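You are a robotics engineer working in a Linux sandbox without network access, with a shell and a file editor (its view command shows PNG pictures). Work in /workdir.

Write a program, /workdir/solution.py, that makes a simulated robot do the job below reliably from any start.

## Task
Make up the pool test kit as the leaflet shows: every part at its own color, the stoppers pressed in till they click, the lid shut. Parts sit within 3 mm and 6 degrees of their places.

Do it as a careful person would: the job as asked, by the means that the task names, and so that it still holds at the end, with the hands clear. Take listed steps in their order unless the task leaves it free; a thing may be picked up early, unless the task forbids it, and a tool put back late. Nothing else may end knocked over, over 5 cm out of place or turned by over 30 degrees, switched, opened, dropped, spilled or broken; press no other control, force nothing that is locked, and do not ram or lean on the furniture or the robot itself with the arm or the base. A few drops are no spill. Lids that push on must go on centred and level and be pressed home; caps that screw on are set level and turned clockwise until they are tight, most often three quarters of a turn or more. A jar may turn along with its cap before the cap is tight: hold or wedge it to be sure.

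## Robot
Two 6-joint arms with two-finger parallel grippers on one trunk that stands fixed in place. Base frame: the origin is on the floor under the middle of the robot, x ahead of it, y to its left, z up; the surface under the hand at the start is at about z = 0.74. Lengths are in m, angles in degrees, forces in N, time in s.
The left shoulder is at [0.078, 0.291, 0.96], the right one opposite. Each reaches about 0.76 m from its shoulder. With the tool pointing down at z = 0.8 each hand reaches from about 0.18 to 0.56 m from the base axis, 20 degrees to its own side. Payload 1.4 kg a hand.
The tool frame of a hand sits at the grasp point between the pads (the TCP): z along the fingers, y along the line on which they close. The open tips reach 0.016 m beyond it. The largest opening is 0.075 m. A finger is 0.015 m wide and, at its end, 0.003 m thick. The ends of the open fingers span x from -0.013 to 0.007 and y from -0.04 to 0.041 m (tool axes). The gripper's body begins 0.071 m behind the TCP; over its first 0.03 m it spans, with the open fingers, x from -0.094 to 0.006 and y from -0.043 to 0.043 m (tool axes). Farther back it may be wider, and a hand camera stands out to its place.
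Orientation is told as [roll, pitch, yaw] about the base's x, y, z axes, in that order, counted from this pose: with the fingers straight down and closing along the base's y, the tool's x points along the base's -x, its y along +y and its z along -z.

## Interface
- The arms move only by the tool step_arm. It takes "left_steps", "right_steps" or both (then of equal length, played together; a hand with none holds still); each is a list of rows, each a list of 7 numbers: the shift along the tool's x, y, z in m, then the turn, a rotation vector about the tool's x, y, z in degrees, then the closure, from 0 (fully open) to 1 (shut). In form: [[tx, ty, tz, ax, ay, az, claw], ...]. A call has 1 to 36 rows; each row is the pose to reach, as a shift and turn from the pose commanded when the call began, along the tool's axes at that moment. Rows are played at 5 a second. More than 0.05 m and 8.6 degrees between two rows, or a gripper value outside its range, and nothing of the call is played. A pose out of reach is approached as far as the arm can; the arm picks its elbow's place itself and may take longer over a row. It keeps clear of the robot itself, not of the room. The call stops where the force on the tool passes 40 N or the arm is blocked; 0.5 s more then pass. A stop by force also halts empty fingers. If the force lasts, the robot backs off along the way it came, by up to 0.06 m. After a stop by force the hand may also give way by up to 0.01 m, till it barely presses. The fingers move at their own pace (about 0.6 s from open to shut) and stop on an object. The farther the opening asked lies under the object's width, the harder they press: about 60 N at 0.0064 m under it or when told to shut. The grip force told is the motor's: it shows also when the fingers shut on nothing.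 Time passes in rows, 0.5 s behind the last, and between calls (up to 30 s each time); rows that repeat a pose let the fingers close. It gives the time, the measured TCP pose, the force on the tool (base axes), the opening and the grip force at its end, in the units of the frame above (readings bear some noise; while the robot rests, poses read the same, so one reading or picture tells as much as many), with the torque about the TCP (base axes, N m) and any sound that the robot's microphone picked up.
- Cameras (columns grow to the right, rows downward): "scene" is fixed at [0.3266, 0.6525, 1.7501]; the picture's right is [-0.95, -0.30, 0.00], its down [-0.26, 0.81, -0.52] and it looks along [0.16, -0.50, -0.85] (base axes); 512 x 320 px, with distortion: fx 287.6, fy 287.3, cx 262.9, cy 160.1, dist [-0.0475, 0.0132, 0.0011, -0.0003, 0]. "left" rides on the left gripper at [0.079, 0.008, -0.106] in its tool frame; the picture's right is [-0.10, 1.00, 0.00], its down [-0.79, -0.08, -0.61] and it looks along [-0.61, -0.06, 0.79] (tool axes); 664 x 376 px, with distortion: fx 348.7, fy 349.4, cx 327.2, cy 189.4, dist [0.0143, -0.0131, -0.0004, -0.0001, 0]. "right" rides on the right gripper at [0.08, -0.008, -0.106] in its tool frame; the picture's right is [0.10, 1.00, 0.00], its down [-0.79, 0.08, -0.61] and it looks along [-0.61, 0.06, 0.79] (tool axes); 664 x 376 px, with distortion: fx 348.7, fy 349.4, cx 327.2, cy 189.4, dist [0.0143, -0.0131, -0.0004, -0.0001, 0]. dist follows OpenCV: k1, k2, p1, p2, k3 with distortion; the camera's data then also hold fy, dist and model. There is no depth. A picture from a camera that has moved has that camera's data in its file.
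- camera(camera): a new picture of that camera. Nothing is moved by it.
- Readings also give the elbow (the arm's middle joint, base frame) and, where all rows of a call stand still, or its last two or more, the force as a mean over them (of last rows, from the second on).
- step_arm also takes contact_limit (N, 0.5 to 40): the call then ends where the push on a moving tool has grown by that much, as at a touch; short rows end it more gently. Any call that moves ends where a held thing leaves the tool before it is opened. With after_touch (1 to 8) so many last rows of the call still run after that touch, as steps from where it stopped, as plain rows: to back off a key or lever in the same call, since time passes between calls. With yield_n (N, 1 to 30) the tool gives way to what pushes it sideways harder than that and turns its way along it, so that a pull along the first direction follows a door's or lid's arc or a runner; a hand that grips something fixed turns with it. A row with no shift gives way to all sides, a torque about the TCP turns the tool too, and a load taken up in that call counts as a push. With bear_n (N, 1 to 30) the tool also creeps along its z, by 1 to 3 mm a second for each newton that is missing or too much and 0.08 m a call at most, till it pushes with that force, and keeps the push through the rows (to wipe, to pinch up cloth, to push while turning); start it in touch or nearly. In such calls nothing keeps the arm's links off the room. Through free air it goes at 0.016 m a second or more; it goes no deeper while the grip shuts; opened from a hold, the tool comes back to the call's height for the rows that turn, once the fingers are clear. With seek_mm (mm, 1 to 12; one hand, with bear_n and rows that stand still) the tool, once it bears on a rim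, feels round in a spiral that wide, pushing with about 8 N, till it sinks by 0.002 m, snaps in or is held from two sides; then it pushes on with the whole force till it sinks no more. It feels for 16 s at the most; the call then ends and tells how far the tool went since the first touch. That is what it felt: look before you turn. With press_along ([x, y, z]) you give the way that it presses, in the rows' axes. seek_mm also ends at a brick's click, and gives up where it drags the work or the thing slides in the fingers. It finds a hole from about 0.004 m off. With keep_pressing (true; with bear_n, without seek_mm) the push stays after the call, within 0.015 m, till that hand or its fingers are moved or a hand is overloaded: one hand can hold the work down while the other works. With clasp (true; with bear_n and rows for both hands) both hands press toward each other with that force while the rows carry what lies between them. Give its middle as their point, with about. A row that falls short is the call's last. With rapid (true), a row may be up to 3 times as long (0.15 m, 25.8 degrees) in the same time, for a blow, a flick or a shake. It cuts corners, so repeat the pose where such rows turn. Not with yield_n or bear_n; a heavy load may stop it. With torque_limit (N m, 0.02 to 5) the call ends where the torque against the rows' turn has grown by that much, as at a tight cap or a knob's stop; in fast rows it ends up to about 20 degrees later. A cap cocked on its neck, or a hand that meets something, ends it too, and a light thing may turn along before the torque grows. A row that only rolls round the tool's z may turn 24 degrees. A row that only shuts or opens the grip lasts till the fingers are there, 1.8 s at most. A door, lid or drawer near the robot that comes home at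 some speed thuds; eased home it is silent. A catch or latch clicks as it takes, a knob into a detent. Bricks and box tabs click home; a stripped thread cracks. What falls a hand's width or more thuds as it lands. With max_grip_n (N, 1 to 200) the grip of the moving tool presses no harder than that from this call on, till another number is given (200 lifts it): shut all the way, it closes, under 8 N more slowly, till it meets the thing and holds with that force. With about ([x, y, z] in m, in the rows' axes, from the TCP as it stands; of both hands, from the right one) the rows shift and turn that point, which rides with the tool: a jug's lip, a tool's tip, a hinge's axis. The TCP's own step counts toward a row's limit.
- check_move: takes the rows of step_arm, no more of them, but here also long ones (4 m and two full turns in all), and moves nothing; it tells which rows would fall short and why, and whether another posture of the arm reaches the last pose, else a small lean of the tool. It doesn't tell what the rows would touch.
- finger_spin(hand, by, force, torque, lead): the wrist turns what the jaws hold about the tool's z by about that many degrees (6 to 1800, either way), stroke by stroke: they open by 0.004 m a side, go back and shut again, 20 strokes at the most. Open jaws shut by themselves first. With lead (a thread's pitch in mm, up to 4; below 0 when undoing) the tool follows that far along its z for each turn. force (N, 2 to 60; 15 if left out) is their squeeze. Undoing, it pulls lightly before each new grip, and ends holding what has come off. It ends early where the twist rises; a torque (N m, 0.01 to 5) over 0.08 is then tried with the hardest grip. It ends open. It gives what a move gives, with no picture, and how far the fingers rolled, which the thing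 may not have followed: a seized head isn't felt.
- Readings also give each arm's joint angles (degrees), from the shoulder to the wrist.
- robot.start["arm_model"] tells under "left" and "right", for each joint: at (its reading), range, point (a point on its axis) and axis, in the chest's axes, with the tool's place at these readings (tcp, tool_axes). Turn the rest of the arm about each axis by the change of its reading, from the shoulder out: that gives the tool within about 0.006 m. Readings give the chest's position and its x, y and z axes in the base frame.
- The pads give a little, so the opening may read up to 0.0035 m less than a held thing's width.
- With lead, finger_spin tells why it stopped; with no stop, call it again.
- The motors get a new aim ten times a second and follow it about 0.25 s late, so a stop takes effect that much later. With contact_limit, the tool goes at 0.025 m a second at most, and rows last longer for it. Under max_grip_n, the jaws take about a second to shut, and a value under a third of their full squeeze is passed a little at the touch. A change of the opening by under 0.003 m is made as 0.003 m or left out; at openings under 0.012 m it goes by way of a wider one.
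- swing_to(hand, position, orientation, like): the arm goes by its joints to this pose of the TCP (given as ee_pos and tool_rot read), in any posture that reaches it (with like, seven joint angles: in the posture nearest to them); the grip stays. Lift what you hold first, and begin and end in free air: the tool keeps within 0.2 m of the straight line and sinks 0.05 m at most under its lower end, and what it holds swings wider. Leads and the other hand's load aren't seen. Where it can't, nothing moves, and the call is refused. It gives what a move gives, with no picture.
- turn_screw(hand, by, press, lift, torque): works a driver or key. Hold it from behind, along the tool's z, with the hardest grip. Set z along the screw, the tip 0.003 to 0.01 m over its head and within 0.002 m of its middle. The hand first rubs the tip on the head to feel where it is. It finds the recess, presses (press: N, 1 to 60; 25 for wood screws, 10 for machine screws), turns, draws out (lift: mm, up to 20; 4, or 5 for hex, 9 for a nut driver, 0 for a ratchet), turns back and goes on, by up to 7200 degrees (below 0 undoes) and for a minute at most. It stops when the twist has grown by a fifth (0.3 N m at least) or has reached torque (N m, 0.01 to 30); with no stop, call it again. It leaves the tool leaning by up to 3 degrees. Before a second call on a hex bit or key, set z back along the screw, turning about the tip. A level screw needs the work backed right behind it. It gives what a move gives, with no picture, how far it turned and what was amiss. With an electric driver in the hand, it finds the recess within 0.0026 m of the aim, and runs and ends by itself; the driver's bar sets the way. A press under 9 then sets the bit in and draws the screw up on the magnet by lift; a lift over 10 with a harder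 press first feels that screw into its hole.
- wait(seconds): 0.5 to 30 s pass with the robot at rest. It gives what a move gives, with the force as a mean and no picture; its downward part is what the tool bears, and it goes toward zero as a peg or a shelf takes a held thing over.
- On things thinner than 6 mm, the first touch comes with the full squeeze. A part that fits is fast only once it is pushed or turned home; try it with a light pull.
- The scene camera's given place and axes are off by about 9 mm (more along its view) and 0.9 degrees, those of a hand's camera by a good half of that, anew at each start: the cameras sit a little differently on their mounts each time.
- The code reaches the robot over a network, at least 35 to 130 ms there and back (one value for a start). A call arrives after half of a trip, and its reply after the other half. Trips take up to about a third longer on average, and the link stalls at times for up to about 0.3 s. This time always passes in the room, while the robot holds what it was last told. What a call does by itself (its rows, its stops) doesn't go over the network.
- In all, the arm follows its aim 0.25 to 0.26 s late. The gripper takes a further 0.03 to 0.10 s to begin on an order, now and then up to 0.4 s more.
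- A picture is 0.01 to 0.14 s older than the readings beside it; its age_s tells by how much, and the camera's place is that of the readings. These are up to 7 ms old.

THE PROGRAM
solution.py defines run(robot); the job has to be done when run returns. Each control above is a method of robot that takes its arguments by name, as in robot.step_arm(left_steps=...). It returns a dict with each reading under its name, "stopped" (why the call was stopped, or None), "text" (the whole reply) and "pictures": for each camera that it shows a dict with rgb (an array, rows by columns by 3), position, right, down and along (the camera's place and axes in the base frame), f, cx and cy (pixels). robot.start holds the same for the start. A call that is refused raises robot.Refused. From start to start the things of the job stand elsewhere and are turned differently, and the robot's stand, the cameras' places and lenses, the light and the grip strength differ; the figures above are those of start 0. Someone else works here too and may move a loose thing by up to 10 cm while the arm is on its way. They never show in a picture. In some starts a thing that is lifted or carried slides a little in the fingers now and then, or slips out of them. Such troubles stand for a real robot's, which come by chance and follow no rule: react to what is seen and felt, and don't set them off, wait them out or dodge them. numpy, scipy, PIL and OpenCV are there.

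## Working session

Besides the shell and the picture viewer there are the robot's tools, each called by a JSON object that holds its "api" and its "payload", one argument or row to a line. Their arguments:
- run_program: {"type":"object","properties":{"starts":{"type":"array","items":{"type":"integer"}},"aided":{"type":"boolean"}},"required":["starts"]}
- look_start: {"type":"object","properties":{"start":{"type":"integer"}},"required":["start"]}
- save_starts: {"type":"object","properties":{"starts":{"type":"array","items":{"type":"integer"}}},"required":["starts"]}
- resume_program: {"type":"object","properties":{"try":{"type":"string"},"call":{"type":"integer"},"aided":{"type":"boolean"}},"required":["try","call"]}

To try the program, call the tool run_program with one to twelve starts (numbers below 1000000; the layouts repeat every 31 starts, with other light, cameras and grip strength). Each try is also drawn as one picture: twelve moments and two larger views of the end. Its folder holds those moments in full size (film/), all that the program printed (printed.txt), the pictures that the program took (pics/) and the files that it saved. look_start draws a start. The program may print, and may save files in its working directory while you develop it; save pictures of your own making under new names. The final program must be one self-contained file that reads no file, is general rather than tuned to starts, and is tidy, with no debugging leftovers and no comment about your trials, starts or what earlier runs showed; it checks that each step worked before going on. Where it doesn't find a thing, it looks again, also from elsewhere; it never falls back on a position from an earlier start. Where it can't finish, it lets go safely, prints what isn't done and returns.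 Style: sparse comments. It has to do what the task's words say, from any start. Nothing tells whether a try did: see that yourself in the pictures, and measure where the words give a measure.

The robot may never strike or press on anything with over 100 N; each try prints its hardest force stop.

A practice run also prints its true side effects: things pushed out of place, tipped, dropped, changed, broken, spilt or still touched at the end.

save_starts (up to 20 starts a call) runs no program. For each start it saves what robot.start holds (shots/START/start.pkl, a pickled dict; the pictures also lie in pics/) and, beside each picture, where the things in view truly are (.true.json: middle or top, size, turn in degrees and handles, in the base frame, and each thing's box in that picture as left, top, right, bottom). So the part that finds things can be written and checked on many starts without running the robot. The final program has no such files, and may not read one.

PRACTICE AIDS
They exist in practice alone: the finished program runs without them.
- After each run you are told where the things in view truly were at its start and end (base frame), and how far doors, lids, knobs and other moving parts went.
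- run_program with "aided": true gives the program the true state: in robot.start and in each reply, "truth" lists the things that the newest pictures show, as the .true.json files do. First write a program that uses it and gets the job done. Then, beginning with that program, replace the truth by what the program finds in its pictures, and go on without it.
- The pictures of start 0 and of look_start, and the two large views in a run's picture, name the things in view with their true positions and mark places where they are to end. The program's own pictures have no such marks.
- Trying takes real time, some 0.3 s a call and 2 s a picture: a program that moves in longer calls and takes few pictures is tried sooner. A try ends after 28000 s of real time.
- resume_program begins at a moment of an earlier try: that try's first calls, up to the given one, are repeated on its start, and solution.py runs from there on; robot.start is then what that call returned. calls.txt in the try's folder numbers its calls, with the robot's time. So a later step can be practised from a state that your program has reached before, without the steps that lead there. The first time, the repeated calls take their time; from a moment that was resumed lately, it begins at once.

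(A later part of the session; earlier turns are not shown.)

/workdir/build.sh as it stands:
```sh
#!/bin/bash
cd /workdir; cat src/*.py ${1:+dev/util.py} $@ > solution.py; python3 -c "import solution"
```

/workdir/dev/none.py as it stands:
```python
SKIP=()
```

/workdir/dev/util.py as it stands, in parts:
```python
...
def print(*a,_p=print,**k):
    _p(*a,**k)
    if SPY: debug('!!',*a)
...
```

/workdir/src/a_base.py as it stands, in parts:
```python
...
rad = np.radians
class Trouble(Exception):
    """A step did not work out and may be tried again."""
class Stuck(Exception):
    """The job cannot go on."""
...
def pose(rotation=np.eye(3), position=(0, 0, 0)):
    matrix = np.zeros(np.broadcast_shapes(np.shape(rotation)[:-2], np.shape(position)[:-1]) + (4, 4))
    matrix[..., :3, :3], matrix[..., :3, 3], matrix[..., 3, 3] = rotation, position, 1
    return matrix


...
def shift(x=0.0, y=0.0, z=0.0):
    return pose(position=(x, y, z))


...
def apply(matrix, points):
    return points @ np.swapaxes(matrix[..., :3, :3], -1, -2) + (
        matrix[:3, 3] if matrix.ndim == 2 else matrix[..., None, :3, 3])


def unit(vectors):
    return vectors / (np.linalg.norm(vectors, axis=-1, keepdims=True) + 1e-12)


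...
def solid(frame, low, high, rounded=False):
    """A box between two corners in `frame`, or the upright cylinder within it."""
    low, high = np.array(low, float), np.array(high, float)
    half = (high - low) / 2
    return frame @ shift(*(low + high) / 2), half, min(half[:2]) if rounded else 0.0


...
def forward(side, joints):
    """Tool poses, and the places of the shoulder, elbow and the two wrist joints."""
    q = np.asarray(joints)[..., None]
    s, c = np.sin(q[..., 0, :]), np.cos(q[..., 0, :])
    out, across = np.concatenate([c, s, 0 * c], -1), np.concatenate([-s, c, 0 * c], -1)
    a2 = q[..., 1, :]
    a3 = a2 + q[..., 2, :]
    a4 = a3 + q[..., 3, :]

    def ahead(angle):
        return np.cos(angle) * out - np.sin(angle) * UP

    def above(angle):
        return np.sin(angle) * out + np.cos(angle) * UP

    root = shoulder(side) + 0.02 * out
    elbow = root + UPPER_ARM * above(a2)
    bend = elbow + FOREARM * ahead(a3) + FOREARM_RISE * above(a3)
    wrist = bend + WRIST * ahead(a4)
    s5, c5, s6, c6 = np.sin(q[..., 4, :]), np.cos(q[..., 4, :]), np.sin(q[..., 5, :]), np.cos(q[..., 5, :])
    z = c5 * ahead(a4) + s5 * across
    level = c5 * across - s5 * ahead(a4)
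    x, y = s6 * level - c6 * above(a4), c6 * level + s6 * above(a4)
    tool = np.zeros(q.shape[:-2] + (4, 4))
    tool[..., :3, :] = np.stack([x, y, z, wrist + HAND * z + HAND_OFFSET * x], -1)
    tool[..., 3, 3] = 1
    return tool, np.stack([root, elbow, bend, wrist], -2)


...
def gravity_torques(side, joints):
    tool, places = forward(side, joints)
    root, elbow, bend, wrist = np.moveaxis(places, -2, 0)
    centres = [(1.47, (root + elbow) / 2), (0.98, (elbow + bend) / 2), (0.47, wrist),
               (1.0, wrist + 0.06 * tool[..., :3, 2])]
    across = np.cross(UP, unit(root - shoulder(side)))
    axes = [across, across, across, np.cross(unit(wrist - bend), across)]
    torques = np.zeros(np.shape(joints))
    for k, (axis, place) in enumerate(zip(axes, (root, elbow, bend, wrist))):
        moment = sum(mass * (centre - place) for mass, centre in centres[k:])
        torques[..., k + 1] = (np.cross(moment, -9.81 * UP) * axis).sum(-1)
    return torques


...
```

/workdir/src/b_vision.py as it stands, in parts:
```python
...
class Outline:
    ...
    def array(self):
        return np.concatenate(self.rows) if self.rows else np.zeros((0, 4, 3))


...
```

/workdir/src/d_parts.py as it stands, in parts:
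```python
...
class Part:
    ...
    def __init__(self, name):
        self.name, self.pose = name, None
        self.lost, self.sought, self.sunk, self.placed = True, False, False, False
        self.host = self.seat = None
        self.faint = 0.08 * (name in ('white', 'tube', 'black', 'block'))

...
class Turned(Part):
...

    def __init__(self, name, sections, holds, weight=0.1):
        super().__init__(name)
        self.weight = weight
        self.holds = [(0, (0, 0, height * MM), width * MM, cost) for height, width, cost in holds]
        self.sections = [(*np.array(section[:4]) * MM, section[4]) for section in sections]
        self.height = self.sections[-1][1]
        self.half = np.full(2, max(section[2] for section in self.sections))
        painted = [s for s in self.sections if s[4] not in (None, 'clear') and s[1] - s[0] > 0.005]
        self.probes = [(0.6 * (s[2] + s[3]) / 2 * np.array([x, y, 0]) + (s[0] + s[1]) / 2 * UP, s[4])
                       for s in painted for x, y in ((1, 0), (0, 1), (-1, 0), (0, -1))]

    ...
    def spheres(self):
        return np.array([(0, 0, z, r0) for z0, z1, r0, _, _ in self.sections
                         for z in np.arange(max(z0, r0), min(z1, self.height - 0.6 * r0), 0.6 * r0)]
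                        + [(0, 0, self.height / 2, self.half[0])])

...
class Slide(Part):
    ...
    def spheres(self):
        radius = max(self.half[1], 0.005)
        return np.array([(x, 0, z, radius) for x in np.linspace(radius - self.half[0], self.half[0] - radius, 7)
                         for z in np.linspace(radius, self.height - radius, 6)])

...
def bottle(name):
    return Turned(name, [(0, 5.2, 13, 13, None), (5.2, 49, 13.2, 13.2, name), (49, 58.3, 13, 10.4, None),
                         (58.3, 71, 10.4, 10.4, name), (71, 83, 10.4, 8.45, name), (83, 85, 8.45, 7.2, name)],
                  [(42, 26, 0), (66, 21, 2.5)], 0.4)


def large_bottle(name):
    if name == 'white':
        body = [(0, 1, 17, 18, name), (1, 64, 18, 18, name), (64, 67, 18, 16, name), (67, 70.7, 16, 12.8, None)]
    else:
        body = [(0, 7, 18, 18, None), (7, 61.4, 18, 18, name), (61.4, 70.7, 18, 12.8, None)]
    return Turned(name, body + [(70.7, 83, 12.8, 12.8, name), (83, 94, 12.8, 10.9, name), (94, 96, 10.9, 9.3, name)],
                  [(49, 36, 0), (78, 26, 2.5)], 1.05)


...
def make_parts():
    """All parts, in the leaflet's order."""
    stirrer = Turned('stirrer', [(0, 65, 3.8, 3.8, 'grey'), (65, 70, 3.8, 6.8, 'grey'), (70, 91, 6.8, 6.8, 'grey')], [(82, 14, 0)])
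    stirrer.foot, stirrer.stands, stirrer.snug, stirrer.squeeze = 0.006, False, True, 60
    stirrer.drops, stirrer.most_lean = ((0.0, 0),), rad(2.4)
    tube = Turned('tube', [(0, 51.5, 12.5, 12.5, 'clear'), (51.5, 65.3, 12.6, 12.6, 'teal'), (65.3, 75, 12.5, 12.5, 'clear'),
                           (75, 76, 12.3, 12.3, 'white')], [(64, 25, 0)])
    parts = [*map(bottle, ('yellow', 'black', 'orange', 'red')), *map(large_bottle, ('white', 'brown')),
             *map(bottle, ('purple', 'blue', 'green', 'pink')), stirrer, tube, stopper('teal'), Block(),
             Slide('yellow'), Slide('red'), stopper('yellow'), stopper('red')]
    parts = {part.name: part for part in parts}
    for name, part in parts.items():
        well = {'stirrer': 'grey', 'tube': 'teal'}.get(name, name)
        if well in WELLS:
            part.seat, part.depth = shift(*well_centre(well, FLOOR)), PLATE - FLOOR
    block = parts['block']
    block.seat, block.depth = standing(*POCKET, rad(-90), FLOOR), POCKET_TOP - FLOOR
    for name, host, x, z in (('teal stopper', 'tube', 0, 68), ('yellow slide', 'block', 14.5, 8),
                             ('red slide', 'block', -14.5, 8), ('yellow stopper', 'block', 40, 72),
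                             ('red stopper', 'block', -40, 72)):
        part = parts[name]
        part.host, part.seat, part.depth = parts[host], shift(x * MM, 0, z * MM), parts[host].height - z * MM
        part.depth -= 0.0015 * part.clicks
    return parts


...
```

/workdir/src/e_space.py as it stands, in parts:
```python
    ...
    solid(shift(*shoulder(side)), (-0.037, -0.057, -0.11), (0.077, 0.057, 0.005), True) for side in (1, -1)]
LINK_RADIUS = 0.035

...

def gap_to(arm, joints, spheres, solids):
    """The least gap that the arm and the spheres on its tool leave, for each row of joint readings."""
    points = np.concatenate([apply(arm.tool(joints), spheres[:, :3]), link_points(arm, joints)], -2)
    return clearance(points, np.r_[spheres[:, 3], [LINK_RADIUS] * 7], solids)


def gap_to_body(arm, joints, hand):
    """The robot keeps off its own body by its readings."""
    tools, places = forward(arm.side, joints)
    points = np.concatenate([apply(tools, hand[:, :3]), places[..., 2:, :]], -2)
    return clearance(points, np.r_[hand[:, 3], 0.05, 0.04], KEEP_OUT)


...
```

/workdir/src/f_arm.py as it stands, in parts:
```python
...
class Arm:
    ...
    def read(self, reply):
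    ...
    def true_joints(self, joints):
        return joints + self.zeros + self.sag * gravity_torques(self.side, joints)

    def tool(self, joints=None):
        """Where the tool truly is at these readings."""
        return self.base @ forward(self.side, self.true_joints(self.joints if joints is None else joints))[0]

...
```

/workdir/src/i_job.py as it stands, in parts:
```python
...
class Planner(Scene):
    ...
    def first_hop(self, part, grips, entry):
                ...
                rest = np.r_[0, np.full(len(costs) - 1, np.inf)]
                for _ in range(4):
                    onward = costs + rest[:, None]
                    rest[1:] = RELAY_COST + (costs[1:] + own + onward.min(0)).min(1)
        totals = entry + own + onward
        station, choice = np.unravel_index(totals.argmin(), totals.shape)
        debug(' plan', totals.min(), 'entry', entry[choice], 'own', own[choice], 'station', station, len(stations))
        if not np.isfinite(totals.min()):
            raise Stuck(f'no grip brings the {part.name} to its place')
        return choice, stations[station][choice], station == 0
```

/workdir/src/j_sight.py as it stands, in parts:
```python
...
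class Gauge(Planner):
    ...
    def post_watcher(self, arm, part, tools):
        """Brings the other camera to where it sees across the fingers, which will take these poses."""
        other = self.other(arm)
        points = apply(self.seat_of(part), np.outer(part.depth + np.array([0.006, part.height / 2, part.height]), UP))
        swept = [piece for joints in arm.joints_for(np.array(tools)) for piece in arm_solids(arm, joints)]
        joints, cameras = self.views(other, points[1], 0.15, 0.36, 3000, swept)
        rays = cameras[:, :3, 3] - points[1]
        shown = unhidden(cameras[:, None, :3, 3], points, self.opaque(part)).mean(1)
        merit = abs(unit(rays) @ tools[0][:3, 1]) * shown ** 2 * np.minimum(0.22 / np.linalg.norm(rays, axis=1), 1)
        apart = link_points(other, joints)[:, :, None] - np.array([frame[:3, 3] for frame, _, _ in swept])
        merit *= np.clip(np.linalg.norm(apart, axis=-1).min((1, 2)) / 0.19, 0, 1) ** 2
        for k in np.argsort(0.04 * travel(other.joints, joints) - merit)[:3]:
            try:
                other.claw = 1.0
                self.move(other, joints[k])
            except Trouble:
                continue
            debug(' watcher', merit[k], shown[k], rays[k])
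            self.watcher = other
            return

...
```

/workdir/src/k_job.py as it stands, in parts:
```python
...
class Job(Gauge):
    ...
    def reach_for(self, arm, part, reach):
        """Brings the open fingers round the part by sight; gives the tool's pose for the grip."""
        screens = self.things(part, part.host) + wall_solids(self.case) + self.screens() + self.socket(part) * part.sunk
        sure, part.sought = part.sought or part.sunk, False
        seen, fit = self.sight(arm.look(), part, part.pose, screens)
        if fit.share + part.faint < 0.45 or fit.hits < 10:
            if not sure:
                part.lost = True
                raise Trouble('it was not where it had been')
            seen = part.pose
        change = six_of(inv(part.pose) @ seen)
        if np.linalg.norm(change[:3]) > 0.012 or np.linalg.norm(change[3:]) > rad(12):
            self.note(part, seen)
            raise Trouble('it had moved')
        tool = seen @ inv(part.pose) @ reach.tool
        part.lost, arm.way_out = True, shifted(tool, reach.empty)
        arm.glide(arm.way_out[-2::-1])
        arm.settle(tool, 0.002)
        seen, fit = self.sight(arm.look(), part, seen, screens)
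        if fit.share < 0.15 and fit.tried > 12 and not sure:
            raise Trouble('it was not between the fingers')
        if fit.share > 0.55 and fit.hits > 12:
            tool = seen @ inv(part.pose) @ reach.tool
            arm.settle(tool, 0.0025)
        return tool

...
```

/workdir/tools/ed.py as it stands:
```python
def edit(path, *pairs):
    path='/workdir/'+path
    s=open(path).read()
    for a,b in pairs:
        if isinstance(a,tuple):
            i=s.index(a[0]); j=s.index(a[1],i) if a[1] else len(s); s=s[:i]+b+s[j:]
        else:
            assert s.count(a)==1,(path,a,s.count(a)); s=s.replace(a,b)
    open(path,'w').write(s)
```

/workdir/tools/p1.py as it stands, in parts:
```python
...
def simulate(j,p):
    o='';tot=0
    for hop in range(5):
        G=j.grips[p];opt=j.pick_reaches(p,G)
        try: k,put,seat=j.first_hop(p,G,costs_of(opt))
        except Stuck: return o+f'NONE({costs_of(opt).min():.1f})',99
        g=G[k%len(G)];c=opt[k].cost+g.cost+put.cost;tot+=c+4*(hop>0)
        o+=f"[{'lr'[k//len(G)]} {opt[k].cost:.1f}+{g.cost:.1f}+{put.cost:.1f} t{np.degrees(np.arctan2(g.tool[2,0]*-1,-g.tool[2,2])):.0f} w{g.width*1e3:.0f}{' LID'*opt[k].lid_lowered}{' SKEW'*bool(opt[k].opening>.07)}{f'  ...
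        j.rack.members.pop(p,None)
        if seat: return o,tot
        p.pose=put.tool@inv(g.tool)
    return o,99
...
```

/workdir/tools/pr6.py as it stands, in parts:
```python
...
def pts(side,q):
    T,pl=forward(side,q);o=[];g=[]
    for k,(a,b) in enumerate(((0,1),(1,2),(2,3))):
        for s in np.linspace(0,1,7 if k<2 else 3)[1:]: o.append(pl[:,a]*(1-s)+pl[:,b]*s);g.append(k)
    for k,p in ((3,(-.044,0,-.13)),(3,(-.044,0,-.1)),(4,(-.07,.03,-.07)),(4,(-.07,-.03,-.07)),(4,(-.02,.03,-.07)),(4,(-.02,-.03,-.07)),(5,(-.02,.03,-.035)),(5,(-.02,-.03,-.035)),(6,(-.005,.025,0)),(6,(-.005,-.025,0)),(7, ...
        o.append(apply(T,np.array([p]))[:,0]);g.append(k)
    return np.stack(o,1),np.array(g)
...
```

```bash
cd /workdir/tools && cat > pr7.py <<'EOF'
exec(open('pr6.py').read().split('def pts')[0])
def frames(side,q):
    T,pl=forward(side,q);ac=np.c_[-np.sin(q[:,0]),np.cos(q[:,0]),0*q[:,0]]
    def fr(a,b,o):
        u=unit(b-a);return pose(np.stack([u,ac,np.cross(u,ac)],-1),o)
    return fr(pl[:,1],pl[:,2],pl[:,2]),fr(pl[:,2],pl[:,3],pl[:,3]),T
FA,FB=frames(-1,qa),frames(1,qb)
own=np.array([0,0,0,0,1,1,1,2,2,2,2,2,2,2,2,2])
x0=np.array([(-.2,0,0,.05),(-.13,0,0,.045),(-.06,0,0,.045),(0,0,0,.05),(-.04,0,0,.05),(0,0,0,.05),(0,0,.04,.04),(-.044,0,-.12,.045),(-.07,.03,-.07,.03),(-.07,-.03,-.07,.03),(-.02,.03,-.07,.03),(-.02,-.03,-.07,.03),(-.01,.03,-.02,.02),(-.01,-.03,-.02,.02),(.083,0,-.116,.025),(0,0,0,.03)]).ravel()
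def gaps(x):
    s=x.reshape(-1,4);a,b=(np.stack([apply(F[o],p[None,:3])[:,0] for o,p in zip(own,s)],1) for F in (FA,FB))
    return np.linalg.norm(a[:,:,None]-b[:,None],axis=-1)-s[:,3,None]-s[:,3]
def res(x):
    G=gaps(x).min((1,2));return np.r_[np.where(isb,G,np.minimum(G,0))*1e3,(x-x0)*120]
r=least_squares(res,x0,loss='soft_l1',f_scale=3,x_scale=.01);e=r.fun[:len(D)]
print(np.percentile(e[isb],[0,1,5,25,50,75,95,99,100]),np.percentile(e[~isb],[0,5,25]))
G=gaps(r.x);c=collections.Counter(int(v) for x in G[isb] for v in np.unravel_index(x.argmin(),x.shape))
for k,s in enumerate(r.x.reshape(-1,4)): print(own[k],s*1e3//1,c[k])
EOF
python3 pr7.py
```

```text
440 440 275
[-12.17 -10.01  -6.43  -2.24   0.38   3.04   8.    17.18  22.1 ] [-11.79  -4.3    0.  ]
0 [-201.    0.    0.   49.] 0
0 [-139.   -5.   37.   41.] 5
0 [-63.   9.  31.  33.] 8
0 [-6.  3.  7. 49.] 41
1 [-60.   1.   2.  46.] 57
1 [ 3. -2.  7. 33.] 15
1 [-2.  1. 68. 34.] 254
2 [ -46.   -8. -112.   24.] 5
2 [-96.  46. -63.   5.] 32
2 [-89. -43. -57.  10.] 96
2 [-39.  40. -72.  17.] 11
2 [ -8. -47. -64.  10.] 16
2 [-20.  17. -24.   3.] 0
2 [-36. -34. -11.   1.] 4
2 [  87.   -1. -132.    7.] 4
2 [-13.  -7.   4.  14.] 2
```

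```bash
cd /workdir/tools && cat > e.py <<'EOF'
from ed import edit
edit('src/a_base.py',
("the places of the shoulder, elbow and the two wrist joints.","the places of the shoulder, the elbow, the two wrist joints and the wrist's motor."),
("np.stack([root, elbow, bend, wrist], -2)","np.stack([root, elbow, bend, wrist, wrist + 0.066 * above(a4)], -2)"),
("root, elbow, bend, wrist = np.moveaxis(places, -2, 0)","root, elbow, bend, wrist, _ = np.moveaxis(places, -2, 0)"))
edit('src/e_space.py',
(("LINK_RADIUS = 0.035","def gap_to("),'''LINK_RADII = np.array([0.045, 0.035, 0.035, 0.035, 0.046, 0.04, 0.035, 0.035])


def link_points(arm, joints):
    """Points along the forearm and the wrist."""
    places = apply(arm.base, forward(arm.side, arm.true_joints(joints))[1])
    shares = np.array([[0, 1, 0, 0, 0], [0, 0.6, 0.4, 0, 0], [0, 0.4, 0.6, 0, 0], [0, 0.2, 0.8, 0, 0], [0, 0, 1, 0, 0],
                       [0, 0, 0.5, 0.5, 0], [0, 0, 0, 1, 0], [0, 0, 0, 0, 1]])
    return shares @ places


def arm_solids(arm, joints):
    hand = apply(arm.tool(joints), np.array([[0, 0, -0.01], [-0.06, 0, -0.07], [0.07, 0, -0.11]]))
    return [solid(shift(*point), [-0.055] * 3, [0.055] * 3, True) for point in [*link_points(arm, joints), *hand]]


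'''),
("np.r_[spheres[:, 3], [LINK_RADIUS] * 7]","np.r_[spheres[:, 3], LINK_RADII]"),
("np.r_[hand[:, 3], 0.05, 0.04]","np.r_[hand[:, 3], 0.05, 0.04, 0.04]"))
EOF
python3 e.py && cd .. && ./build.sh dev/none.py && cd tools && sed -i 's/T,pl=forward(side,q);o=/T,pl=forward(side,q);pl=pl[:,:4];o=/' pr6.py && python3 pr6.py | tail -1
```

```text
mine [-40.62 -33.08 -24.17 -16.43  -7.99   5.03  26.99]
```

```bash
cd /workdir/tools && cat > e.py <<'EOF'
from ed import edit
edit('src/e_space.py',("[-0.055] * 3, [0.055] * 3","[-0.052] * 3, [0.052] * 3"))
edit('src/i_job.py',("            raise Stuck(f'no grip brings the {part.name} to its place')","            part.lost = True\n            raise Trouble('no grip brings it to its place')"))
edit('src/d_parts.py',("('white', 'tube', 'black', 'block'))","('white', 'tube', 'black', 'block', 'stirrer'))"))
edit('tools/p1.py',("except Stuck:","except Trouble:"))
EOF
python3 e.py && cd .. && grep -n "squeeze" src/d_parts.py && ./build.sh dev/none.py && cd tools && (python3 p1.py 0 1 2 3 4 5 6 7 8 > /tmp/p1_0.txt 2>&1 & python3 p1.py 9 10 13 14 15 16 17 18 19 > /tmp/p1_1.txt 2>&1; wait; cat /tmp/p1_[01].txt | cut -c1-500)
```

```text
39:    foot, squeeze, weight, most_lean = 0.0, 40, 0.1, rad(4.5)
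137:    stands, snug, squeeze = False, True, 60
234:    part.clicks, part.snug, part.squeeze, part.drops, part.most_lean = True, True, 60, ((0.0, 0),), rad(12)
241:    stirrer.foot, stirrer.stands, stirrer.snug, stirrer.squeeze = 0.006, False, True, 60
Still running in the background as job /tmp/bash_jobs.1000/581df830e569 (pid 7776).
```

```bash
cat /tmp/p1_[01].txt | cut -c1-500; uptime; ps aux --sort=-%cpu | head -5 | cut -c1-150
```

```text
0: block [r 6.1+1.0+0.2 t50 w28 SKEW]; lid [0, 115] 54 s
1: block [r 8.1+1.7+0.4 t-10 w28]; lid [0, 0] 63 s
2: yellow slide [r 5.8+1.2+1.2 t55 w4 LID drop14]; lid [0, 0] 48 s
3: yellow [l 6.2+0.8+0.3 t45 w26 LID]; tube [r 5.0+0.0+0.0 t30 w25 LID]; block [r 3.9+2.7+0.2 t15 w28]; lid [10, 10] 65 s
4: lid [0, 0] 45 s
5: tube [r 5.5+0.0+0.0 t25 w25 LID]; lid [0, 0] 49 s
6: block [r 5.1+1.8+0.0 t65 w28 SKEW][l 0.3+0.0+0.3 t15 w28]; lid [0, 0] 71 s
7: yellow [l 5.1+3.0+0.0 t40 w21 LID]; lid [10, 10] 70 s
8: brown [r 5.2+0.8+2.1 t45 w36 LID]; lid [0, 0] 51 s
9: pink [l 6.2+1.0+0.4 t50 w26 LID]; lid [10, 10] 98 s
10: purple [l 5.3+1.2+0.1 t55 w26 LID]; lid [0, 0] 50 s
13: block [l 10.9+1.3+0.2 t30 w28]; lid [10, 10] 57 s
14: block [r 12.6+3.1+0.7 t65 w28 LID SKEW][l 0.2+0.0+0.3 t15 w28]; lid [0, 0] 86 s
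15: lid [0, 0] 47 s
16: block [r 0.2+1.0+0.0 t50 w28][l 0.4+0.0+0.3 t15 w28]; lid [0, 0] 78 s
17: block [r 12.2+2.6+0.1 t55 w28 LID SKEW][l 0.3+0.0+0.2 t25 w28]; lid [0, 0] 79 s
 09:22:32 up  7:29,  0 users,  load average: 1.44, 1.64, 1.08
USER       PID %CPU %MEM    VSZ   RSS TTY      STAT START   TIME COMMAND
root       675  0.9  0.0      0     0 ?        I    01:53   4:11 [kdamond.0]
root         1  0.6  0.3  66776 14420 ?        S<Ll 01:53   2:54 /process_api --firecracker-init --addr 0.0.0.0:2024 --max-ws-buffer-size 32768 --bloc
```

```bash
cat /tmp/p1_1.txt | tail -2 | cut -c1-300; pkill -f p1.py; cd /workdir/tools && cat > e.py <<'EOF'
from ed import edit
edit('src/d_parts.py',("foot, squeeze, weight, most_lean = 0.0, 40, 0.1, rad(4.5)","foot, squeeze, weight, most_lean = 0.0, 60, 0.1, rad(4.5)"),
("stands, snug, squeeze = False, True, 60","stands, snug = False, True"),
("part.clicks, part.snug, part.squeeze, part.drops, part.most_lean = True, True, 60, ((0.0, 0),), rad(12)","part.clicks, part.snug, part.drops, part.most_lean = True, True, ((0.0, 0),), rad(12)"),
("stirrer.foot, stirrer.stands, stirrer.snug, stirrer.squeeze = 0.006, False, True, 60","stirrer.foot, stirrer.stands, stirrer.snug = 0.006, False, True"),
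("    def __init__(self, name, sections, holds, weight=0.1):\n        super().__init__(name)\n        self.weight = weight\n","    def __init__(self, name, sections, holds, weight=0.1, squeeze=60):\n        super().__init__(name)\n        self.weight, self.squeeze = weight, squeeze\n"),
("[(42, 26, 0), (66, 21, 2.5)], 0.4)","[(42, 26, 0), (66, 21, 2.5)], 0.4, 40)"),
("[(49, 36, 0), (78, 26, 2.5)], 1.05)","[(49, 36, 0), (78, 26, 2.5)], 1.05, 40)"),
("[(64, 25, 0)])","[(64, 25, 0)], squeeze=40)"))
EOF
python3 e.py && cd .. && ./build.sh dev/none.py
```

```text
18: brown [r 2.9+4.0+0.5 t60 w26]; block [r 0.2+3.7+1.6 t50 w28][l 0.4+0.0+0.3 t15 w28]; lid [10, 10] 92 s
19: block [l 12.2+2.8+0.5 t60 w28 SKEW]; lid [0, 0] 50 s
```

{"api": "run_program", "payload": {
  "starts": [9,14,7,11,12,0],
  "aided": true
}}

```text
start 9: the program ran to its end; ended at 1378 s after 702 calls; force stops 0; side effects: none; picture: runs/034_start9/film.png
truly, at the start (base frame, m): green reagent bottle middle [0.214, 0.326, 0.782], turned -123.0 degrees; red reagent bottle middle [0.275, 0.227, 0.782], turned 0.0 degrees; purple reagent bottle middle [0.337, 0.309, 0.782], turned 72.0 degrees; yellow reagent bottle middle [0.396, 0.244, 0.782], turned 40.0 degrees; black reagent bottle middle [0.403, 0.181, 0.782], turned -5.0 degrees; blue reagent bottle middle [0.393, 0.339, 0.782], turned 117.0 degrees; pink reagent bottle middle [0.531, 0.092, 0.782], turned 79.0 degrees; orange reagent bottle middle [0.449, 0.234, 0.782], turned -72.0 degrees; large brown reagent bottle middle [0.524, -0.236, 0.788], turned -49.0 degrees; large white reagent bottle middle [0.524, -0.314, 0.788], turned -32.0 degrees; twin comparator block middle [0.357, -0.472, 0.78], turned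 -56.0 degrees; red color slide middle [0.427, -0.322, 0.79], turned -98.0 degrees; yellow color slide middle [0.434, -0.273, 0.79], turned -98.0 degrees; stirrer middle [0.422, -0.372, 0.792], turned -98.0 degrees; red stopper middle [0.291, -0.337, 0.751], turned 7.0 degrees; yellow stopper middle [0.312, -0.225, 0.751], turned -169.0 degrees
truly, at the end (base frame, m): green reagent bottle middle [0.342, 0.047, 0.786], turned 176.0 degrees; red reagent bottle middle [0.395, 0.094, 0.786], turned -19.0 degrees; purple reagent bottle middle [0.342, -0.045, 0.786], turned 30.0 degrees; yellow reagent bottle middle [0.395, -0.046, 0.786], turned 8.0 degrees; black reagent bottle middle [0.394, 0.0, 0.786], turned -46.0 degrees; blue reagent bottle middle [0.341, 0.001, 0.786], turned 36.0 degrees; orange reagent bottle middle [0.395, 0.046, 0.786], turned -93.0 degrees; large brown reagent bottle middle [0.392, -0.09, 0.792], turned 10.0 degrees; large white reagent bottle middle [0.392, -0.142, 0.792], turned 17.0 degrees; twin comparator block middle [0.288, -0.024, 0.784], turned -90.0 degrees; red color slide middle [0.288, -0.01, 0.796], turned -90.0 degrees; yellow color slide middle [0.288, -0.039, 0.796], turned -90.0 degrees; sample tube middle [0.341, -0.092, 0.782], turned 165.0 degrees; stirrer middle [0.339, -0.141, 0.79], turned -62.0 degrees; red stopper middle [0.288, 0.016, 0.827], turned 145.0 degrees; yellow stopper middle [0.288, -0.064, 0.827], turned -101.0 degrees
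truly, parts that move: test kit lid turns from 0 (shut) to 110 (open) degrees: 110 at the start, 110 to 110 on the way, 110 at the end
tube: it was not where it had been.
teal stopper: it was not where it had been.
The kit is made up and its lid is shut.

start 14: the program ran to its end; ended at 1490 s after 836 calls; force stops 0; side effects: none; picture: runs/034_start14/film.png
truly, at the start (base frame, m): green reagent bottle middle [0.463, 0.383, 0.782], turned -85.0 degrees; red reagent bottle middle [0.355, 0.019, 0.782], turned -96.0 degrees; purple reagent bottle middle [0.589, 0.239, 0.782], turned 178.0 degrees; yellow reagent bottle middle [0.44, 0.301, 0.782], turned 67.0 degrees; black reagent bottle middle [0.338, 0.079, 0.782], turned 14.0 degrees; blue reagent bottle middle [0.537, 0.232, 0.782], turned 173.0 degrees; pink reagent bottle middle [0.624, 0.4, 0.782], turned -170.0 degrees; orange reagent bottle middle [0.576, 0.344, 0.782], turned -161.0 degrees; large brown reagent bottle middle [0.55, -0.422, 0.788], turned 110.0 degrees; large white reagent bottle middle [0.619, -0.254, 0.788], turned -121.0 degrees; twin comparator block middle [0.781, -0.133, 0.78], turned -28.0 degrees; red color slide middle [0.489, -0.252, 0.79], turned -94.0 degrees; yellow color slide middle [0.493, -0.202, 0.79], turned -94.0 degrees; sample tube middle [0.369, -0.146, 0.778], turned 8.0 degrees; stirrer middle [0.488, -0.302, 0.792], turned -94.0 degrees; red stopper middle [0.351, -0.256, 0.751], turned 61.0 degrees
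truly, at the end (base frame, m): green reagent bottle middle [0.493, 0.098, 0.786], turned -175.0 degrees; red reagent bottle middle [0.545, 0.144, 0.786], turned -96.0 degrees; purple reagent bottle middle [0.493, 0.005, 0.786], turned 149.0 degrees; yellow reagent bottle middle [0.545, 0.005, 0.786], turned 38.0 degrees; black reagent bottle middle [0.545, 0.052, 0.786], turned 15.0 degrees; blue reagent bottle middle [0.492, 0.051, 0.786], turned 133.0 degrees; pink reagent bottle middle [0.493, 0.143, 0.786], turned 121.0 degrees; orange reagent bottle middle [0.545, 0.098, 0.786], turned 160.0 degrees; large brown reagent bottle middle [0.542, -0.041, 0.792], turned -159.0 degrees; large white reagent bottle middle [0.541, -0.091, 0.792], turned -120.0 degrees; twin comparator block middle [0.437, 0.026, 0.784], turned -90.0 degrees; red color slide middle [0.438, 0.04, 0.796], turned -90.0 degrees; yellow color slide middle [0.437, 0.012, 0.796], turned -90.0 degrees; sample tube middle [0.491, -0.04, 0.782], turned 21.0 degrees; stirrer middle [0.489, -0.089, 0.79], turned -72.0 degrees; red stopper middle [0.437, 0.066, 0.827], turned 130.0 degrees
truly, parts that move: test kit lid turns from 0 (shut) to 110 (open) degrees: 110 at the start, 110 to 110 on the way, 110 at the end
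block: it did not go in.
block: it did not go in.
block: it did not go in.
The kit is made up and its lid is shut.

start 7: the program ran to its end; ended at 475 s after 235 calls; force stops 0; side effects: tk white is still touched; picture: runs/034_start7/film.png
truly, at the start (base frame, m): green reagent bottle middle [0.375, 0.271, 0.782], turned 36.0 degrees; red reagent bottle middle [0.479, 0.391, 0.782], turned -131.0 degrees; purple reagent bottle middle [0.233, 0.064, 0.782], turned 138.0 degrees; yellow reagent bottle middle [0.57, 0.088, 0.782], turned 130.0 degrees; black reagent bottle middle [0.475, 0.241, 0.782], turned 168.0 degrees; pink reagent bottle middle [0.412, 0.183, 0.782], turned 125.0 degrees; orange reagent bottle middle [0.265, 0.328, 0.782], turned 95.0 degrees; large brown reagent bottle middle [0.54, -0.239, 0.788], turned -9.0 degrees; large white reagent bottle middle [0.613, -0.195, 0.788], turned -77.0 degrees; twin comparator block middle [0.423, -0.488, 0.78], turned -167.0 degrees; red color slide middle [0.425, -0.357, 0.79], turned -85.0 degrees; yellow color slide middle [0.42, -0.307, 0.79], turned -85.0 degrees; sample tube middle [0.294, -0.236, 0.778], turned 166.0 degrees; stirrer middle [0.431, -0.406, 0.792], turned -85.0 degrees; red stopper middle [0.331, -0.358, 0.751], turned 102.0 degrees; yellow stopper middle [0.282, -0.361, 0.751], turned 82.0 degrees
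truly, at the end (base frame, m): green reagent bottle middle [0.375, 0.271, 0.782], turned 36.0 degrees; red reagent bottle middle [0.444, 0.093, 0.786], turned 157.0 degrees; purple reagent bottle middle [0.233, 0.064, 0.782], turned 138.0 degrees; yellow reagent bottle middle [0.445, -0.045, 0.786], turned 119.0 degrees; black reagent bottle middle [0.445, 0.0, 0.786], turned 136.0 degrees; blue reagent bottle middle [0.223, 0.118, 0.782], turned -22.0 degrees; pink reagent bottle middle [0.412, 0.183, 0.782], turned 125.0 degrees; orange reagent bottle middle [0.444, 0.046, 0.786], turned -17.0 degrees; large brown reagent bottle middle [0.54, -0.239, 0.788], turned -9.0 degrees; large white reagent bottle middle [0.26, -0.382, 0.995], turned -159.0 degrees; twin comparator block middle [0.423, -0.488, 0.78], turned -167.0 degrees; red color slide middle [0.425, -0.357, 0.79], turned -85.0 degrees; yellow color slide middle [0.42, -0.307, 0.79], turned -85.0 degrees; sample tube middle [0.294, -0.236, 0.778], turned 166.0 degrees; stirrer middle [0.431, -0.406, 0.792], turned -85.0 degrees; red stopper middle [0.331, -0.358, 0.751], turned 102.0 degrees
truly, parts that move: test kit lid turns from 0 (shut) to 110 (open) degrees: 110 at the start, 110 to 110 on the way, 110 at the end
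white: no free way for the arm.
white: no free way for the arm.
white: no free way for the arm.
white: no free way for the arm.
white: no free way for the arm.
white: no free way for the arm.
Stopped: the white could not be put in its place. Not done: white, brown, purple, blue, green, pink, stirrer, tube, teal stopper, block, yellow slide, red slide, yellow stopper, red stopper, the lid.

start 11: the program ran to its end; ended at 1034 s after 608 calls; force stops 0; side effects: none; picture: runs/034_start11/film.png
truly, at the start (base frame, m): green reagent bottle middle [0.35, 0.159, 0.782], turned 76.0 degrees; red reagent bottle middle [0.541, 0.34, 0.782], turned 119.0 degrees; purple reagent bottle middle [0.335, 0.305, 0.782], turned 144.0 degrees; yellow reagent bottle middle [0.572, 0.168, 0.782], turned -25.0 degrees; black reagent bottle middle [0.469, 0.216, 0.782], turned -177.0 degrees; blue reagent bottle middle [0.627, 0.12, 0.782], turned -160.0 degrees; pink reagent bottle middle [0.429, 0.149, 0.782], turned 139.0 degrees; orange reagent bottle middle [0.566, 0.234, 0.782], turned 29.0 degrees; large brown reagent bottle middle [0.502, -0.453, 0.788], turned -92.0 degrees; large white reagent bottle middle [0.647, -0.396, 0.788], turned 88.0 degrees; twin comparator block middle [0.334, -0.297, 0.78], turned 86.0 degrees; red color slide middle [0.674, -0.271, 0.79], turned -106.0 degrees; yellow color slide middle [0.688, -0.223, 0.79], turned -106.0 degrees; sample tube middle [0.341, -0.099, 0.778], turned -46.0 degrees; stirrer middle [0.662, -0.32, 0.792], turned -106.0 degrees; red stopper middle [0.411, -0.257, 0.751], turned -30.0 degrees
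truly, at the end (base frame, m): green reagent bottle middle [0.493, -0.004, 0.786], turned 47.0 degrees; red reagent bottle middle [0.545, 0.043, 0.786], turned 59.0 degrees; purple reagent bottle middle [0.493, -0.096, 0.786], turned 65.0 degrees; yellow reagent bottle middle [0.544, -0.096, 0.786], turned -97.0 degrees; black reagent bottle middle [0.545, -0.049, 0.786], turned 154.0 degrees; blue reagent bottle middle [0.493, -0.05, 0.786], turned -150.0 degrees; pink reagent bottle middle [0.492, 0.043, 0.786], turned 90.0 degrees; orange reagent bottle middle [0.545, -0.003, 0.786], turned -1.0 degrees; large brown reagent bottle middle [0.542, -0.14, 0.792], turned -12.0 degrees; large white reagent bottle middle [0.543, -0.191, 0.792], turned 147.0 degrees; twin comparator block middle [0.437, -0.075, 0.784], turned -90.0 degrees; red color slide middle [0.674, -0.271, 0.79], turned -106.0 degrees; yellow color slide middle [0.688, -0.223, 0.79], turned -106.0 degrees; sample tube middle [0.491, -0.14, 0.782], turned -64.0 degrees; stirrer middle [0.49, -0.191, 0.79], turned -84.0 degrees; red stopper middle [0.411, -0.257, 0.751], turned -30.0 degrees
stirrer: it sits askew.
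block: the right arm was stopped: stopped in row 5 (right hand): the held thing left the tool; the commanded pose is now the measured one.
yellow slide: no grip brings it to its place.
yellow slide: no grip brings it to its place.
yellow slide: no grip brings it to its place.
yellow slide: no grip brings it to its place.
yellow slide: no grip brings it to its place.
yellow slide: no grip brings it to its place.
Stopped: the yellow slide could not be put in its place. Not done: yellow slide, red slide, yellow stopper, red stopper, the lid.

start 12: the program ran to its end; ended at 1067 s after 601 calls; force stops 0; side effects: none; picture: runs/034_start12/film.png
truly, at the start (base frame, m): green reagent bottle middle [0.511, 0.155, 0.782], turned 107.0 degrees; red reagent bottle middle [0.51, 0.21, 0.782], turned -22.0 degrees; purple reagent bottle middle [0.436, 0.398, 0.782], turned -111.0 degrees; yellow reagent bottle middle [0.589, 0.387, 0.782], turned -4.0 degrees; black reagent bottle middle [0.301, 0.383, 0.782], turned 100.0 degrees; blue reagent bottle middle [0.331, 0.316, 0.782], turned -167.0 degrees; pink reagent bottle middle [0.37, 0.252, 0.782], turned 153.0 degrees; orange reagent bottle middle [0.568, 0.32, 0.782], turned 17.0 degrees; large brown reagent bottle middle [0.627, -0.289, 0.788], turned 76.0 degrees; large white reagent bottle middle [0.618, -0.407, 0.788], turned -37.0 degrees; twin comparator block middle [0.406, -0.49, 0.78], turned 26.0 degrees; red color slide middle [0.402, -0.269, 0.79], turned -118.0 degrees; yellow color slide middle [0.425, -0.224, 0.79], turned -118.0 degrees; sample tube middle [0.67, -0.149, 0.778], turned 48.0 degrees; stirrer middle [0.38, -0.314, 0.792], turned -118.0 degrees; red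 stopper middle [0.317, -0.42, 0.751], turned -12.0 degrees
truly, at the end (base frame, m): green reagent bottle middle [0.443, 0.046, 0.786], turned 116.0 degrees; red reagent bottle middle [0.495, 0.092, 0.786], turned -34.0 degrees; purple reagent bottle middle [0.441, -0.045, 0.786], turned -162.0 degrees; yellow reagent bottle middle [0.494, -0.045, 0.786], turned -17.0 degrees; black reagent bottle middle [0.495, 0.002, 0.786], turned -11.0 degrees; blue reagent bottle middle [0.441, 0.001, 0.786], turned 121.0 degrees; pink reagent bottle middle [0.441, 0.094, 0.786], turned 91.0 degrees; orange reagent bottle middle [0.495, 0.047, 0.786], turned -25.0 degrees; large brown reagent bottle middle [0.492, -0.091, 0.792], turned 154.0 degrees; large white reagent bottle middle [0.493, -0.141, 0.792], turned 11.0 degrees; twin comparator block middle [0.388, -0.024, 0.784], turned -90.0 degrees; red color slide middle [0.388, -0.01, 0.796], turned -89.0 degrees; yellow color slide middle [0.388, -0.039, 0.796], turned -90.0 degrees; sample tube middle [0.441, -0.09, 0.782], turned 26.0 degrees; stirrer middle [0.44, -0.141, 0.79], turned -90.0 degrees; red stopper middle [0.388, 0.016, 0.827], turned 106.0 degrees
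The kit is made up and its lid is shut.

start 0: the program ran to its end; ended at 1102 s after 653 calls; force stops 0; side effects: none; picture: runs/034_start0/film.png
truly, at the start (base frame, m): green reagent bottle middle [0.336, 0.347, 0.782], turned 141.0 degrees; red reagent bottle middle [0.437, 0.454, 0.782], turned -66.0 degrees; purple reagent bottle middle [0.326, 0.143, 0.782], turned 30.0 degrees; yellow reagent bottle middle [0.492, 0.375, 0.782], turned 167.0 degrees; black reagent bottle middle [0.593, 0.447, 0.782], turned -20.0 degrees; blue reagent bottle middle [0.448, 0.316, 0.782], turned 129.0 degrees; pink reagent bottle middle [0.429, 0.523, 0.782], turned 13.0 degrees; orange reagent bottle middle [0.607, 0.551, 0.782], turned -2.0 degrees; large brown reagent bottle middle [0.438, -0.341, 0.788], turned 107.0 degrees; large white reagent bottle middle [0.675, -0.304, 0.788], turned -121.0 degrees; twin comparator block middle [0.691, -0.116, 0.78], turned -106.0 degrees; red color slide middle [0.505, -0.119, 0.79], turned -114.0 degrees; yellow color slide middle [0.526, -0.074, 0.79], turned -114.0 degrees; sample tube middle [0.343, -0.269, 0.778], turned 119.0 degrees; stirrer middle [0.486, -0.166, 0.792], turned -114.0 degrees; red stopper middle [0.389, -0.051, 0.751], turned 92.0 degrees
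truly, at the end (base frame, m): green reagent bottle middle [0.492, 0.199, 0.786], turned 60.0 degrees; red reagent bottle middle [0.545, 0.244, 0.786], turned -136.0 degrees; purple reagent bottle middle [0.492, 0.105, 0.786], turned 39.0 degrees; yellow reagent bottle middle [0.545, 0.106, 0.786], turned 136.0 degrees; black reagent bottle middle [0.544, 0.151, 0.786], turned -51.0 degrees; blue reagent bottle middle [0.492, 0.151, 0.786], turned 48.0 degrees; pink reagent bottle middle [0.492, 0.244, 0.786], turned -97.0 degrees; orange reagent bottle middle [0.545, 0.197, 0.786], turned -33.0 degrees; large brown reagent bottle middle [0.542, 0.06, 0.792], turned 136.0 degrees; large white reagent bottle middle [0.542, 0.009, 0.792], turned -73.0 degrees; twin comparator block middle [0.438, 0.125, 0.784], turned -90.0 degrees; red color slide middle [0.438, 0.139, 0.796], turned -91.0 degrees; yellow color slide middle [0.438, 0.11, 0.796], turned -93.0 degrees; sample tube middle [0.491, 0.058, 0.782], turned 151.0 degrees; stirrer middle [0.491, 0.009, 0.79], turned -91.0 degrees; red stopper middle [0.438, 0.165, 0.827], turned 81.0 degrees
truly, parts that move: test kit lid turns from 0 (shut) to 110 (open) degrees: 110 at the start, 110 to 110 on the way, 110 at the end
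The kit is made up and its lid is shut.
```

```bash
cd /workdir; grep -E -B12 -m2 '!!' runs/034_start7/debug.txt | cut -c1-190 | head -40; echo; grep -n -E -A70 -m1 '^\[[0-9]+ [0-9]+s\] block' runs/034_start14/debug.txt | cut -c1-170 | grep -v " case "
```

```text
[199 94s]  rel [-1.19 -0.42 30.7  -2.99 -1.92 -3.49]
[200 94s]  dab (0, 0) [-0.3  -1.32 -9.61] [ 0.4 -0.7  1. ]
[201 94s]  down [-0.72  0.8   0.81] [-0.3  1.1  1.6]
[206 94s]  case left 0.99 206 [ 1.62 -0.24 -0.59  0.09  1.11  6.17]
[206 94s]  done 0.836 [(53, np.int64(62))] [ 0.7   0.13  0.47 -0.01  2.36 -0.  ] true [0.444, 0.093, 0.786] tilt 0 z [0.744, 0.829]
[206 95s]  plan 4.497 entry 0.491 own 4.0 station 0 1
[206 95s] white right tilt 60.0 0.026 lid False open 0.05
[210 95s]  seen 0.753 61 [ 0.47  0.13 -1.64 -0.46  0.38 -0.34]
[214 96s]  seen 0.865 83 [-0.84 -1.45 -0.87  1.07  5.07 -0.92]
[215 96s]  gap 25.0 38.3 [-1.1 -0.8  0. ]
[218 96s]  held 0.611 58 0.335 [-0.87  0.77 -0.56  8.91  5.92 -1.74] true [0.612, -0.196, 0.894] tilt 0 z [0.846, 0.942]
[218 96s]  plan 0.004 entry 0.0 own 0.0 station 0 1
[218 96s] !! white: no free way for the arm.
[221 96s]  held 0.629 61 0.291 [-0.82  0.78 -0.52  8.98  5.48 -1.75] true [0.612, -0.196, 0.894] tilt 0 z [0.846, 0.942]
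[221 96s]  plan 0.004 entry 0.0 own 0.0 station 0 1
[221 97s] !! white: no free way for the arm.

265:[440 174s] block right tilt 65.0 0.028 lid True open 0.074
266-[444 174s]  tab 0.05 18
267-[446 174s]  led 0.05 [-3.78  1.11 -2.43] [1.8 0.6 0.1] {}
268-[449 175s]  seen 0.411 117 [-3.31  1.03 -0.95  2.46  1.73 -0.49]
269-[452 175s]  seen 0.39 39 [  8.95   1.87   0.62  -0.57   0.25 -18.84]
270-[453 175s]  gap 27.6 53.7 [-1.9 -0.4  1. ]
271-[456 175s]  held 0.0 0 0.0 [ 0.  0.  0. -0. -0. -0.] true [0.797, -0.113, 0.884] tilt 1 z [0.843, 0.925]
272-[458 176s]  raised 0.05 [ 0.78  0.13 -0.2 ] [-3.   2.1  0. ] {}
273-[460 176s]  released 
274-[462 196s]  plan 5.143 entry 0.0 own 0.0 station 2 73
275-[466 196s]  held 0.0 0 0.0 [ 0. -0.  0.  0.  0. -0.] true [0.511, 0.285, 0.793] tilt 1 z [0.753, 0.834]
276-[467 197s]  set [-1.74 -1.17  1.05]
277-[470 197s]  plan 0.44 entry 0.176 own 0.0 station 0 1
278-[470 197s] block left tilt 15.0 0.028 lid False open 0.052
279-[474 198s]  seen 0.545 122 [-0.01 -3.24 -1.39  0.44  0.57 -4.14]
280-[477 199s]  seen 0.522 121 [-0.    1.47  0.4   0.22 -0.08  7.21]
281-[478 199s]  gap 27.6 53.0 [1.5 0.1 1.1]
282-[481 199s]  held 0.509 118 0.719 [-0.53 -0.07  1.94  0.58  7.18  4.77] true [0.512, 0.287, 0.889] tilt 0 z [0.849, 0.929]
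283-[481 200s]  plan 0.265 entry 0.0 own 0.0 station 0 1
284-[485 201s]  held 0.431 100 0.021 [-0.35 -0.43 -0.04 -1.44  4.79  3.91] true [0.437, 0.003, 0.825] tilt 1 z [0.785, 0.865]
286-[485 202s]  rel [ 1.54  0.83 38.35  1.45 -0.13  1.54]
287-[488 202s]  held 0.44 102 0.03 [-0.29 -0.42  0.03 -1.19  4.02  4.13] true [0.436, 0.004, 0.812] tilt 1 z [0.772, 0.852]
289-[488 204s]  rel [ 0.59 -0.38 25.59  1.25  0.65  1.79]
290-[489 204s]  dab (0, 0) [ 0.01 -0.67 -2.57] [ 2.4 -1.5  3. ]
291-[490 204s]  dab (0, 0) [ 1.25 -0.6  -2.24] [ 0.5 -0.9  3. ]
292-[491 204s]  dab (-1.7, 0) [ 0.96 -3.08 -2.04] [ 0.8 -1.2  1.9]
293-[492 204s]  dab (1.7, 0) [ 0.47  0.84 -2.06] [ 1.8 -1.9  2.3]
294-[493 204s]  dab (0, 1.5) [ 1.29  0.87 -1.7 ] [ 2.9 -1.   4.1]
295-[494 204s]  dab (0, -1.5) [-2.24  0.38 -2.52] [ 5.  -0.7  3.1]
296-[495 204s]  dab (-2.5, 1.7) [ 1.57 -2.02 -1.94] [ 2.1 -1.   3.4]
297-[496 204s]  dab (2.5, -1.7) [-2.82  2.66 -2.2 ] [ 0.7 -1.2  2.9]
298-[497 204s]  dab (2.5, 1.7) [ 1.89  2.14 -2.43] [-3.5  2.1  2.1]
299-[498 204s]  dab (-2.5, -1.7) [-0.4  -2.46 -1.65] [ 1.4 -0.3  2.6]
300-[499 204s]  dab (-4, 0) [ 0.73 -3.29 -2.39] [ 2.4 -1.   2.6]
301-[500 204s]  dab (4, 0) [-1.43  3.79 -2.31] [ 2.9 -1.7  3.1]
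302-[503 204s]  watcher 0.232 0.667 [-0.23 -0.18  0.11]
303-[505 205s]  held 0.414 96 0.029 [-0.17 -0.47  0.22 -1.98  2.38  1.44] true [0.435, 0.01, 0.822] tilt 0 z [0.781, 0.862]
306-[507 205s]  side 0.557 54 0.2 [-0.01  0.07  3.29  2.27 -4.62 -2.94]
307-[507 206s]  held 0.427 99 0.032 [ 0.36 -0.47 -1.92 -1.48 -0.55  3.19] true [0.435, 0.01, 0.822] tilt 0 z [0.781, 0.862]
308-[507 206s]  rel [ -4.55  -2.44  36.65  -5.83 -10.17   2.27]
309-[510 206s]  held 0.418 97 0.048 [ 0.4  -0.42 -1.92 -1.03 -1.37  3.91] true [0.438, 0.007, 0.811] tilt 1 z [0.771, 0.852]
312-[512 208s]  side 0.463 63 0.033 [  0.72   0.55  -0.24   7.18 -14.13  -3.4 ]
313-[512 208s]  held 0.418 97 0.776 [ 0.06  0.03 -0.89  1.48  0.61  2.8 ] true [0.438, 0.007, 0.811] tilt 1 z [0.771, 0.852]
314-[512 208s]  rel [ -1.51   2.44  26.69   8.68 -13.09   3.02]
315-[513 208s]  dab (0, 0) [ 0.78 -0.66  0.09] [-6.   5.6  3.6]
316-[514 209s]  dab (0, 0) [ 1.1  -0.87  0.04] [ 4.  -1.2  6.8]
317-[515 209s]  dab (-1.7, 0) [ 1.9  -2.78  0.57] [ 4.  -1.7  5.1]
318-[516 209s]  dab (1.7, 0) [-0.43 -0.85 -0.47] [ 4.8 -2.8  5.1]
319-[517 209s]  dab (0, 1.5) [1.26 0.52 0.43] [ 2.  -0.9  3.8]
320-[518 209s]  dab (0, -1.5) [-0.98 -0.7   0.21] [ 3.4 -1.6  3.8]
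321-[519 209s]  dab (-2.5, 1.7) [ 1.25 -1.81  0.56] [ 4.6 -1.6  5.7]
322-[520 209s]  dab (2.5, -1.7) [-0.91  1.17  0.03] [0.4 0.4 3. ]
323-[521 209s]  dab (2.5, 1.7) [1.56 2.95 0.39] [-0.4 -1.   3.7]
324-[522 209s]  dab (-2.5, -1.7) [-1.8  -2.36  0.2 ] [0.2 0.9 3.4]
325-[523 209s]  dab (-4, 0) [ 1.83 -5.34  0.19] [ 1.4 -0.6  3.7]
326-[524 209s]  dab (4, 0) [ 0.02  2.56 -0.32] [ 3.8 -1.8  3.9]
327-[526 209s] !! block: it did not go in.
328-[530 209s]  held 0.44 102 0.131 [ 0.22 -0.38 -1.99 -1.2  -0.27  1.77] true [0.44, 0.005, 0.894] tilt 1 z [0.853, 0.934]
329-[530 210s]  plan 1.763 entry 0.0 own 0.0 station 0 1
330-[535 210s]  held 0.418 97 0.078 [ 0.14 -0.35 -1.85 -0.97  0.98  3.29] true [0.436, 0.005, 0.825] tilt 1 z [0.784, 0.866]
332-[535 212s]  rel [ 0.33 -0.34 39.48  1.24  2.96 -0.74]
333-[538 212s]  held 0.435 101 0.112 [ 0.14 -0.36 -1.79 -1.21  0.99  3.52] true [0.436, 0.004, 0.811] tilt 1 z [0.77, 0.851]
335-[538 213s]  rel [ 1.01 -0.05 25.37  0.46  2.72 -0.97]
```

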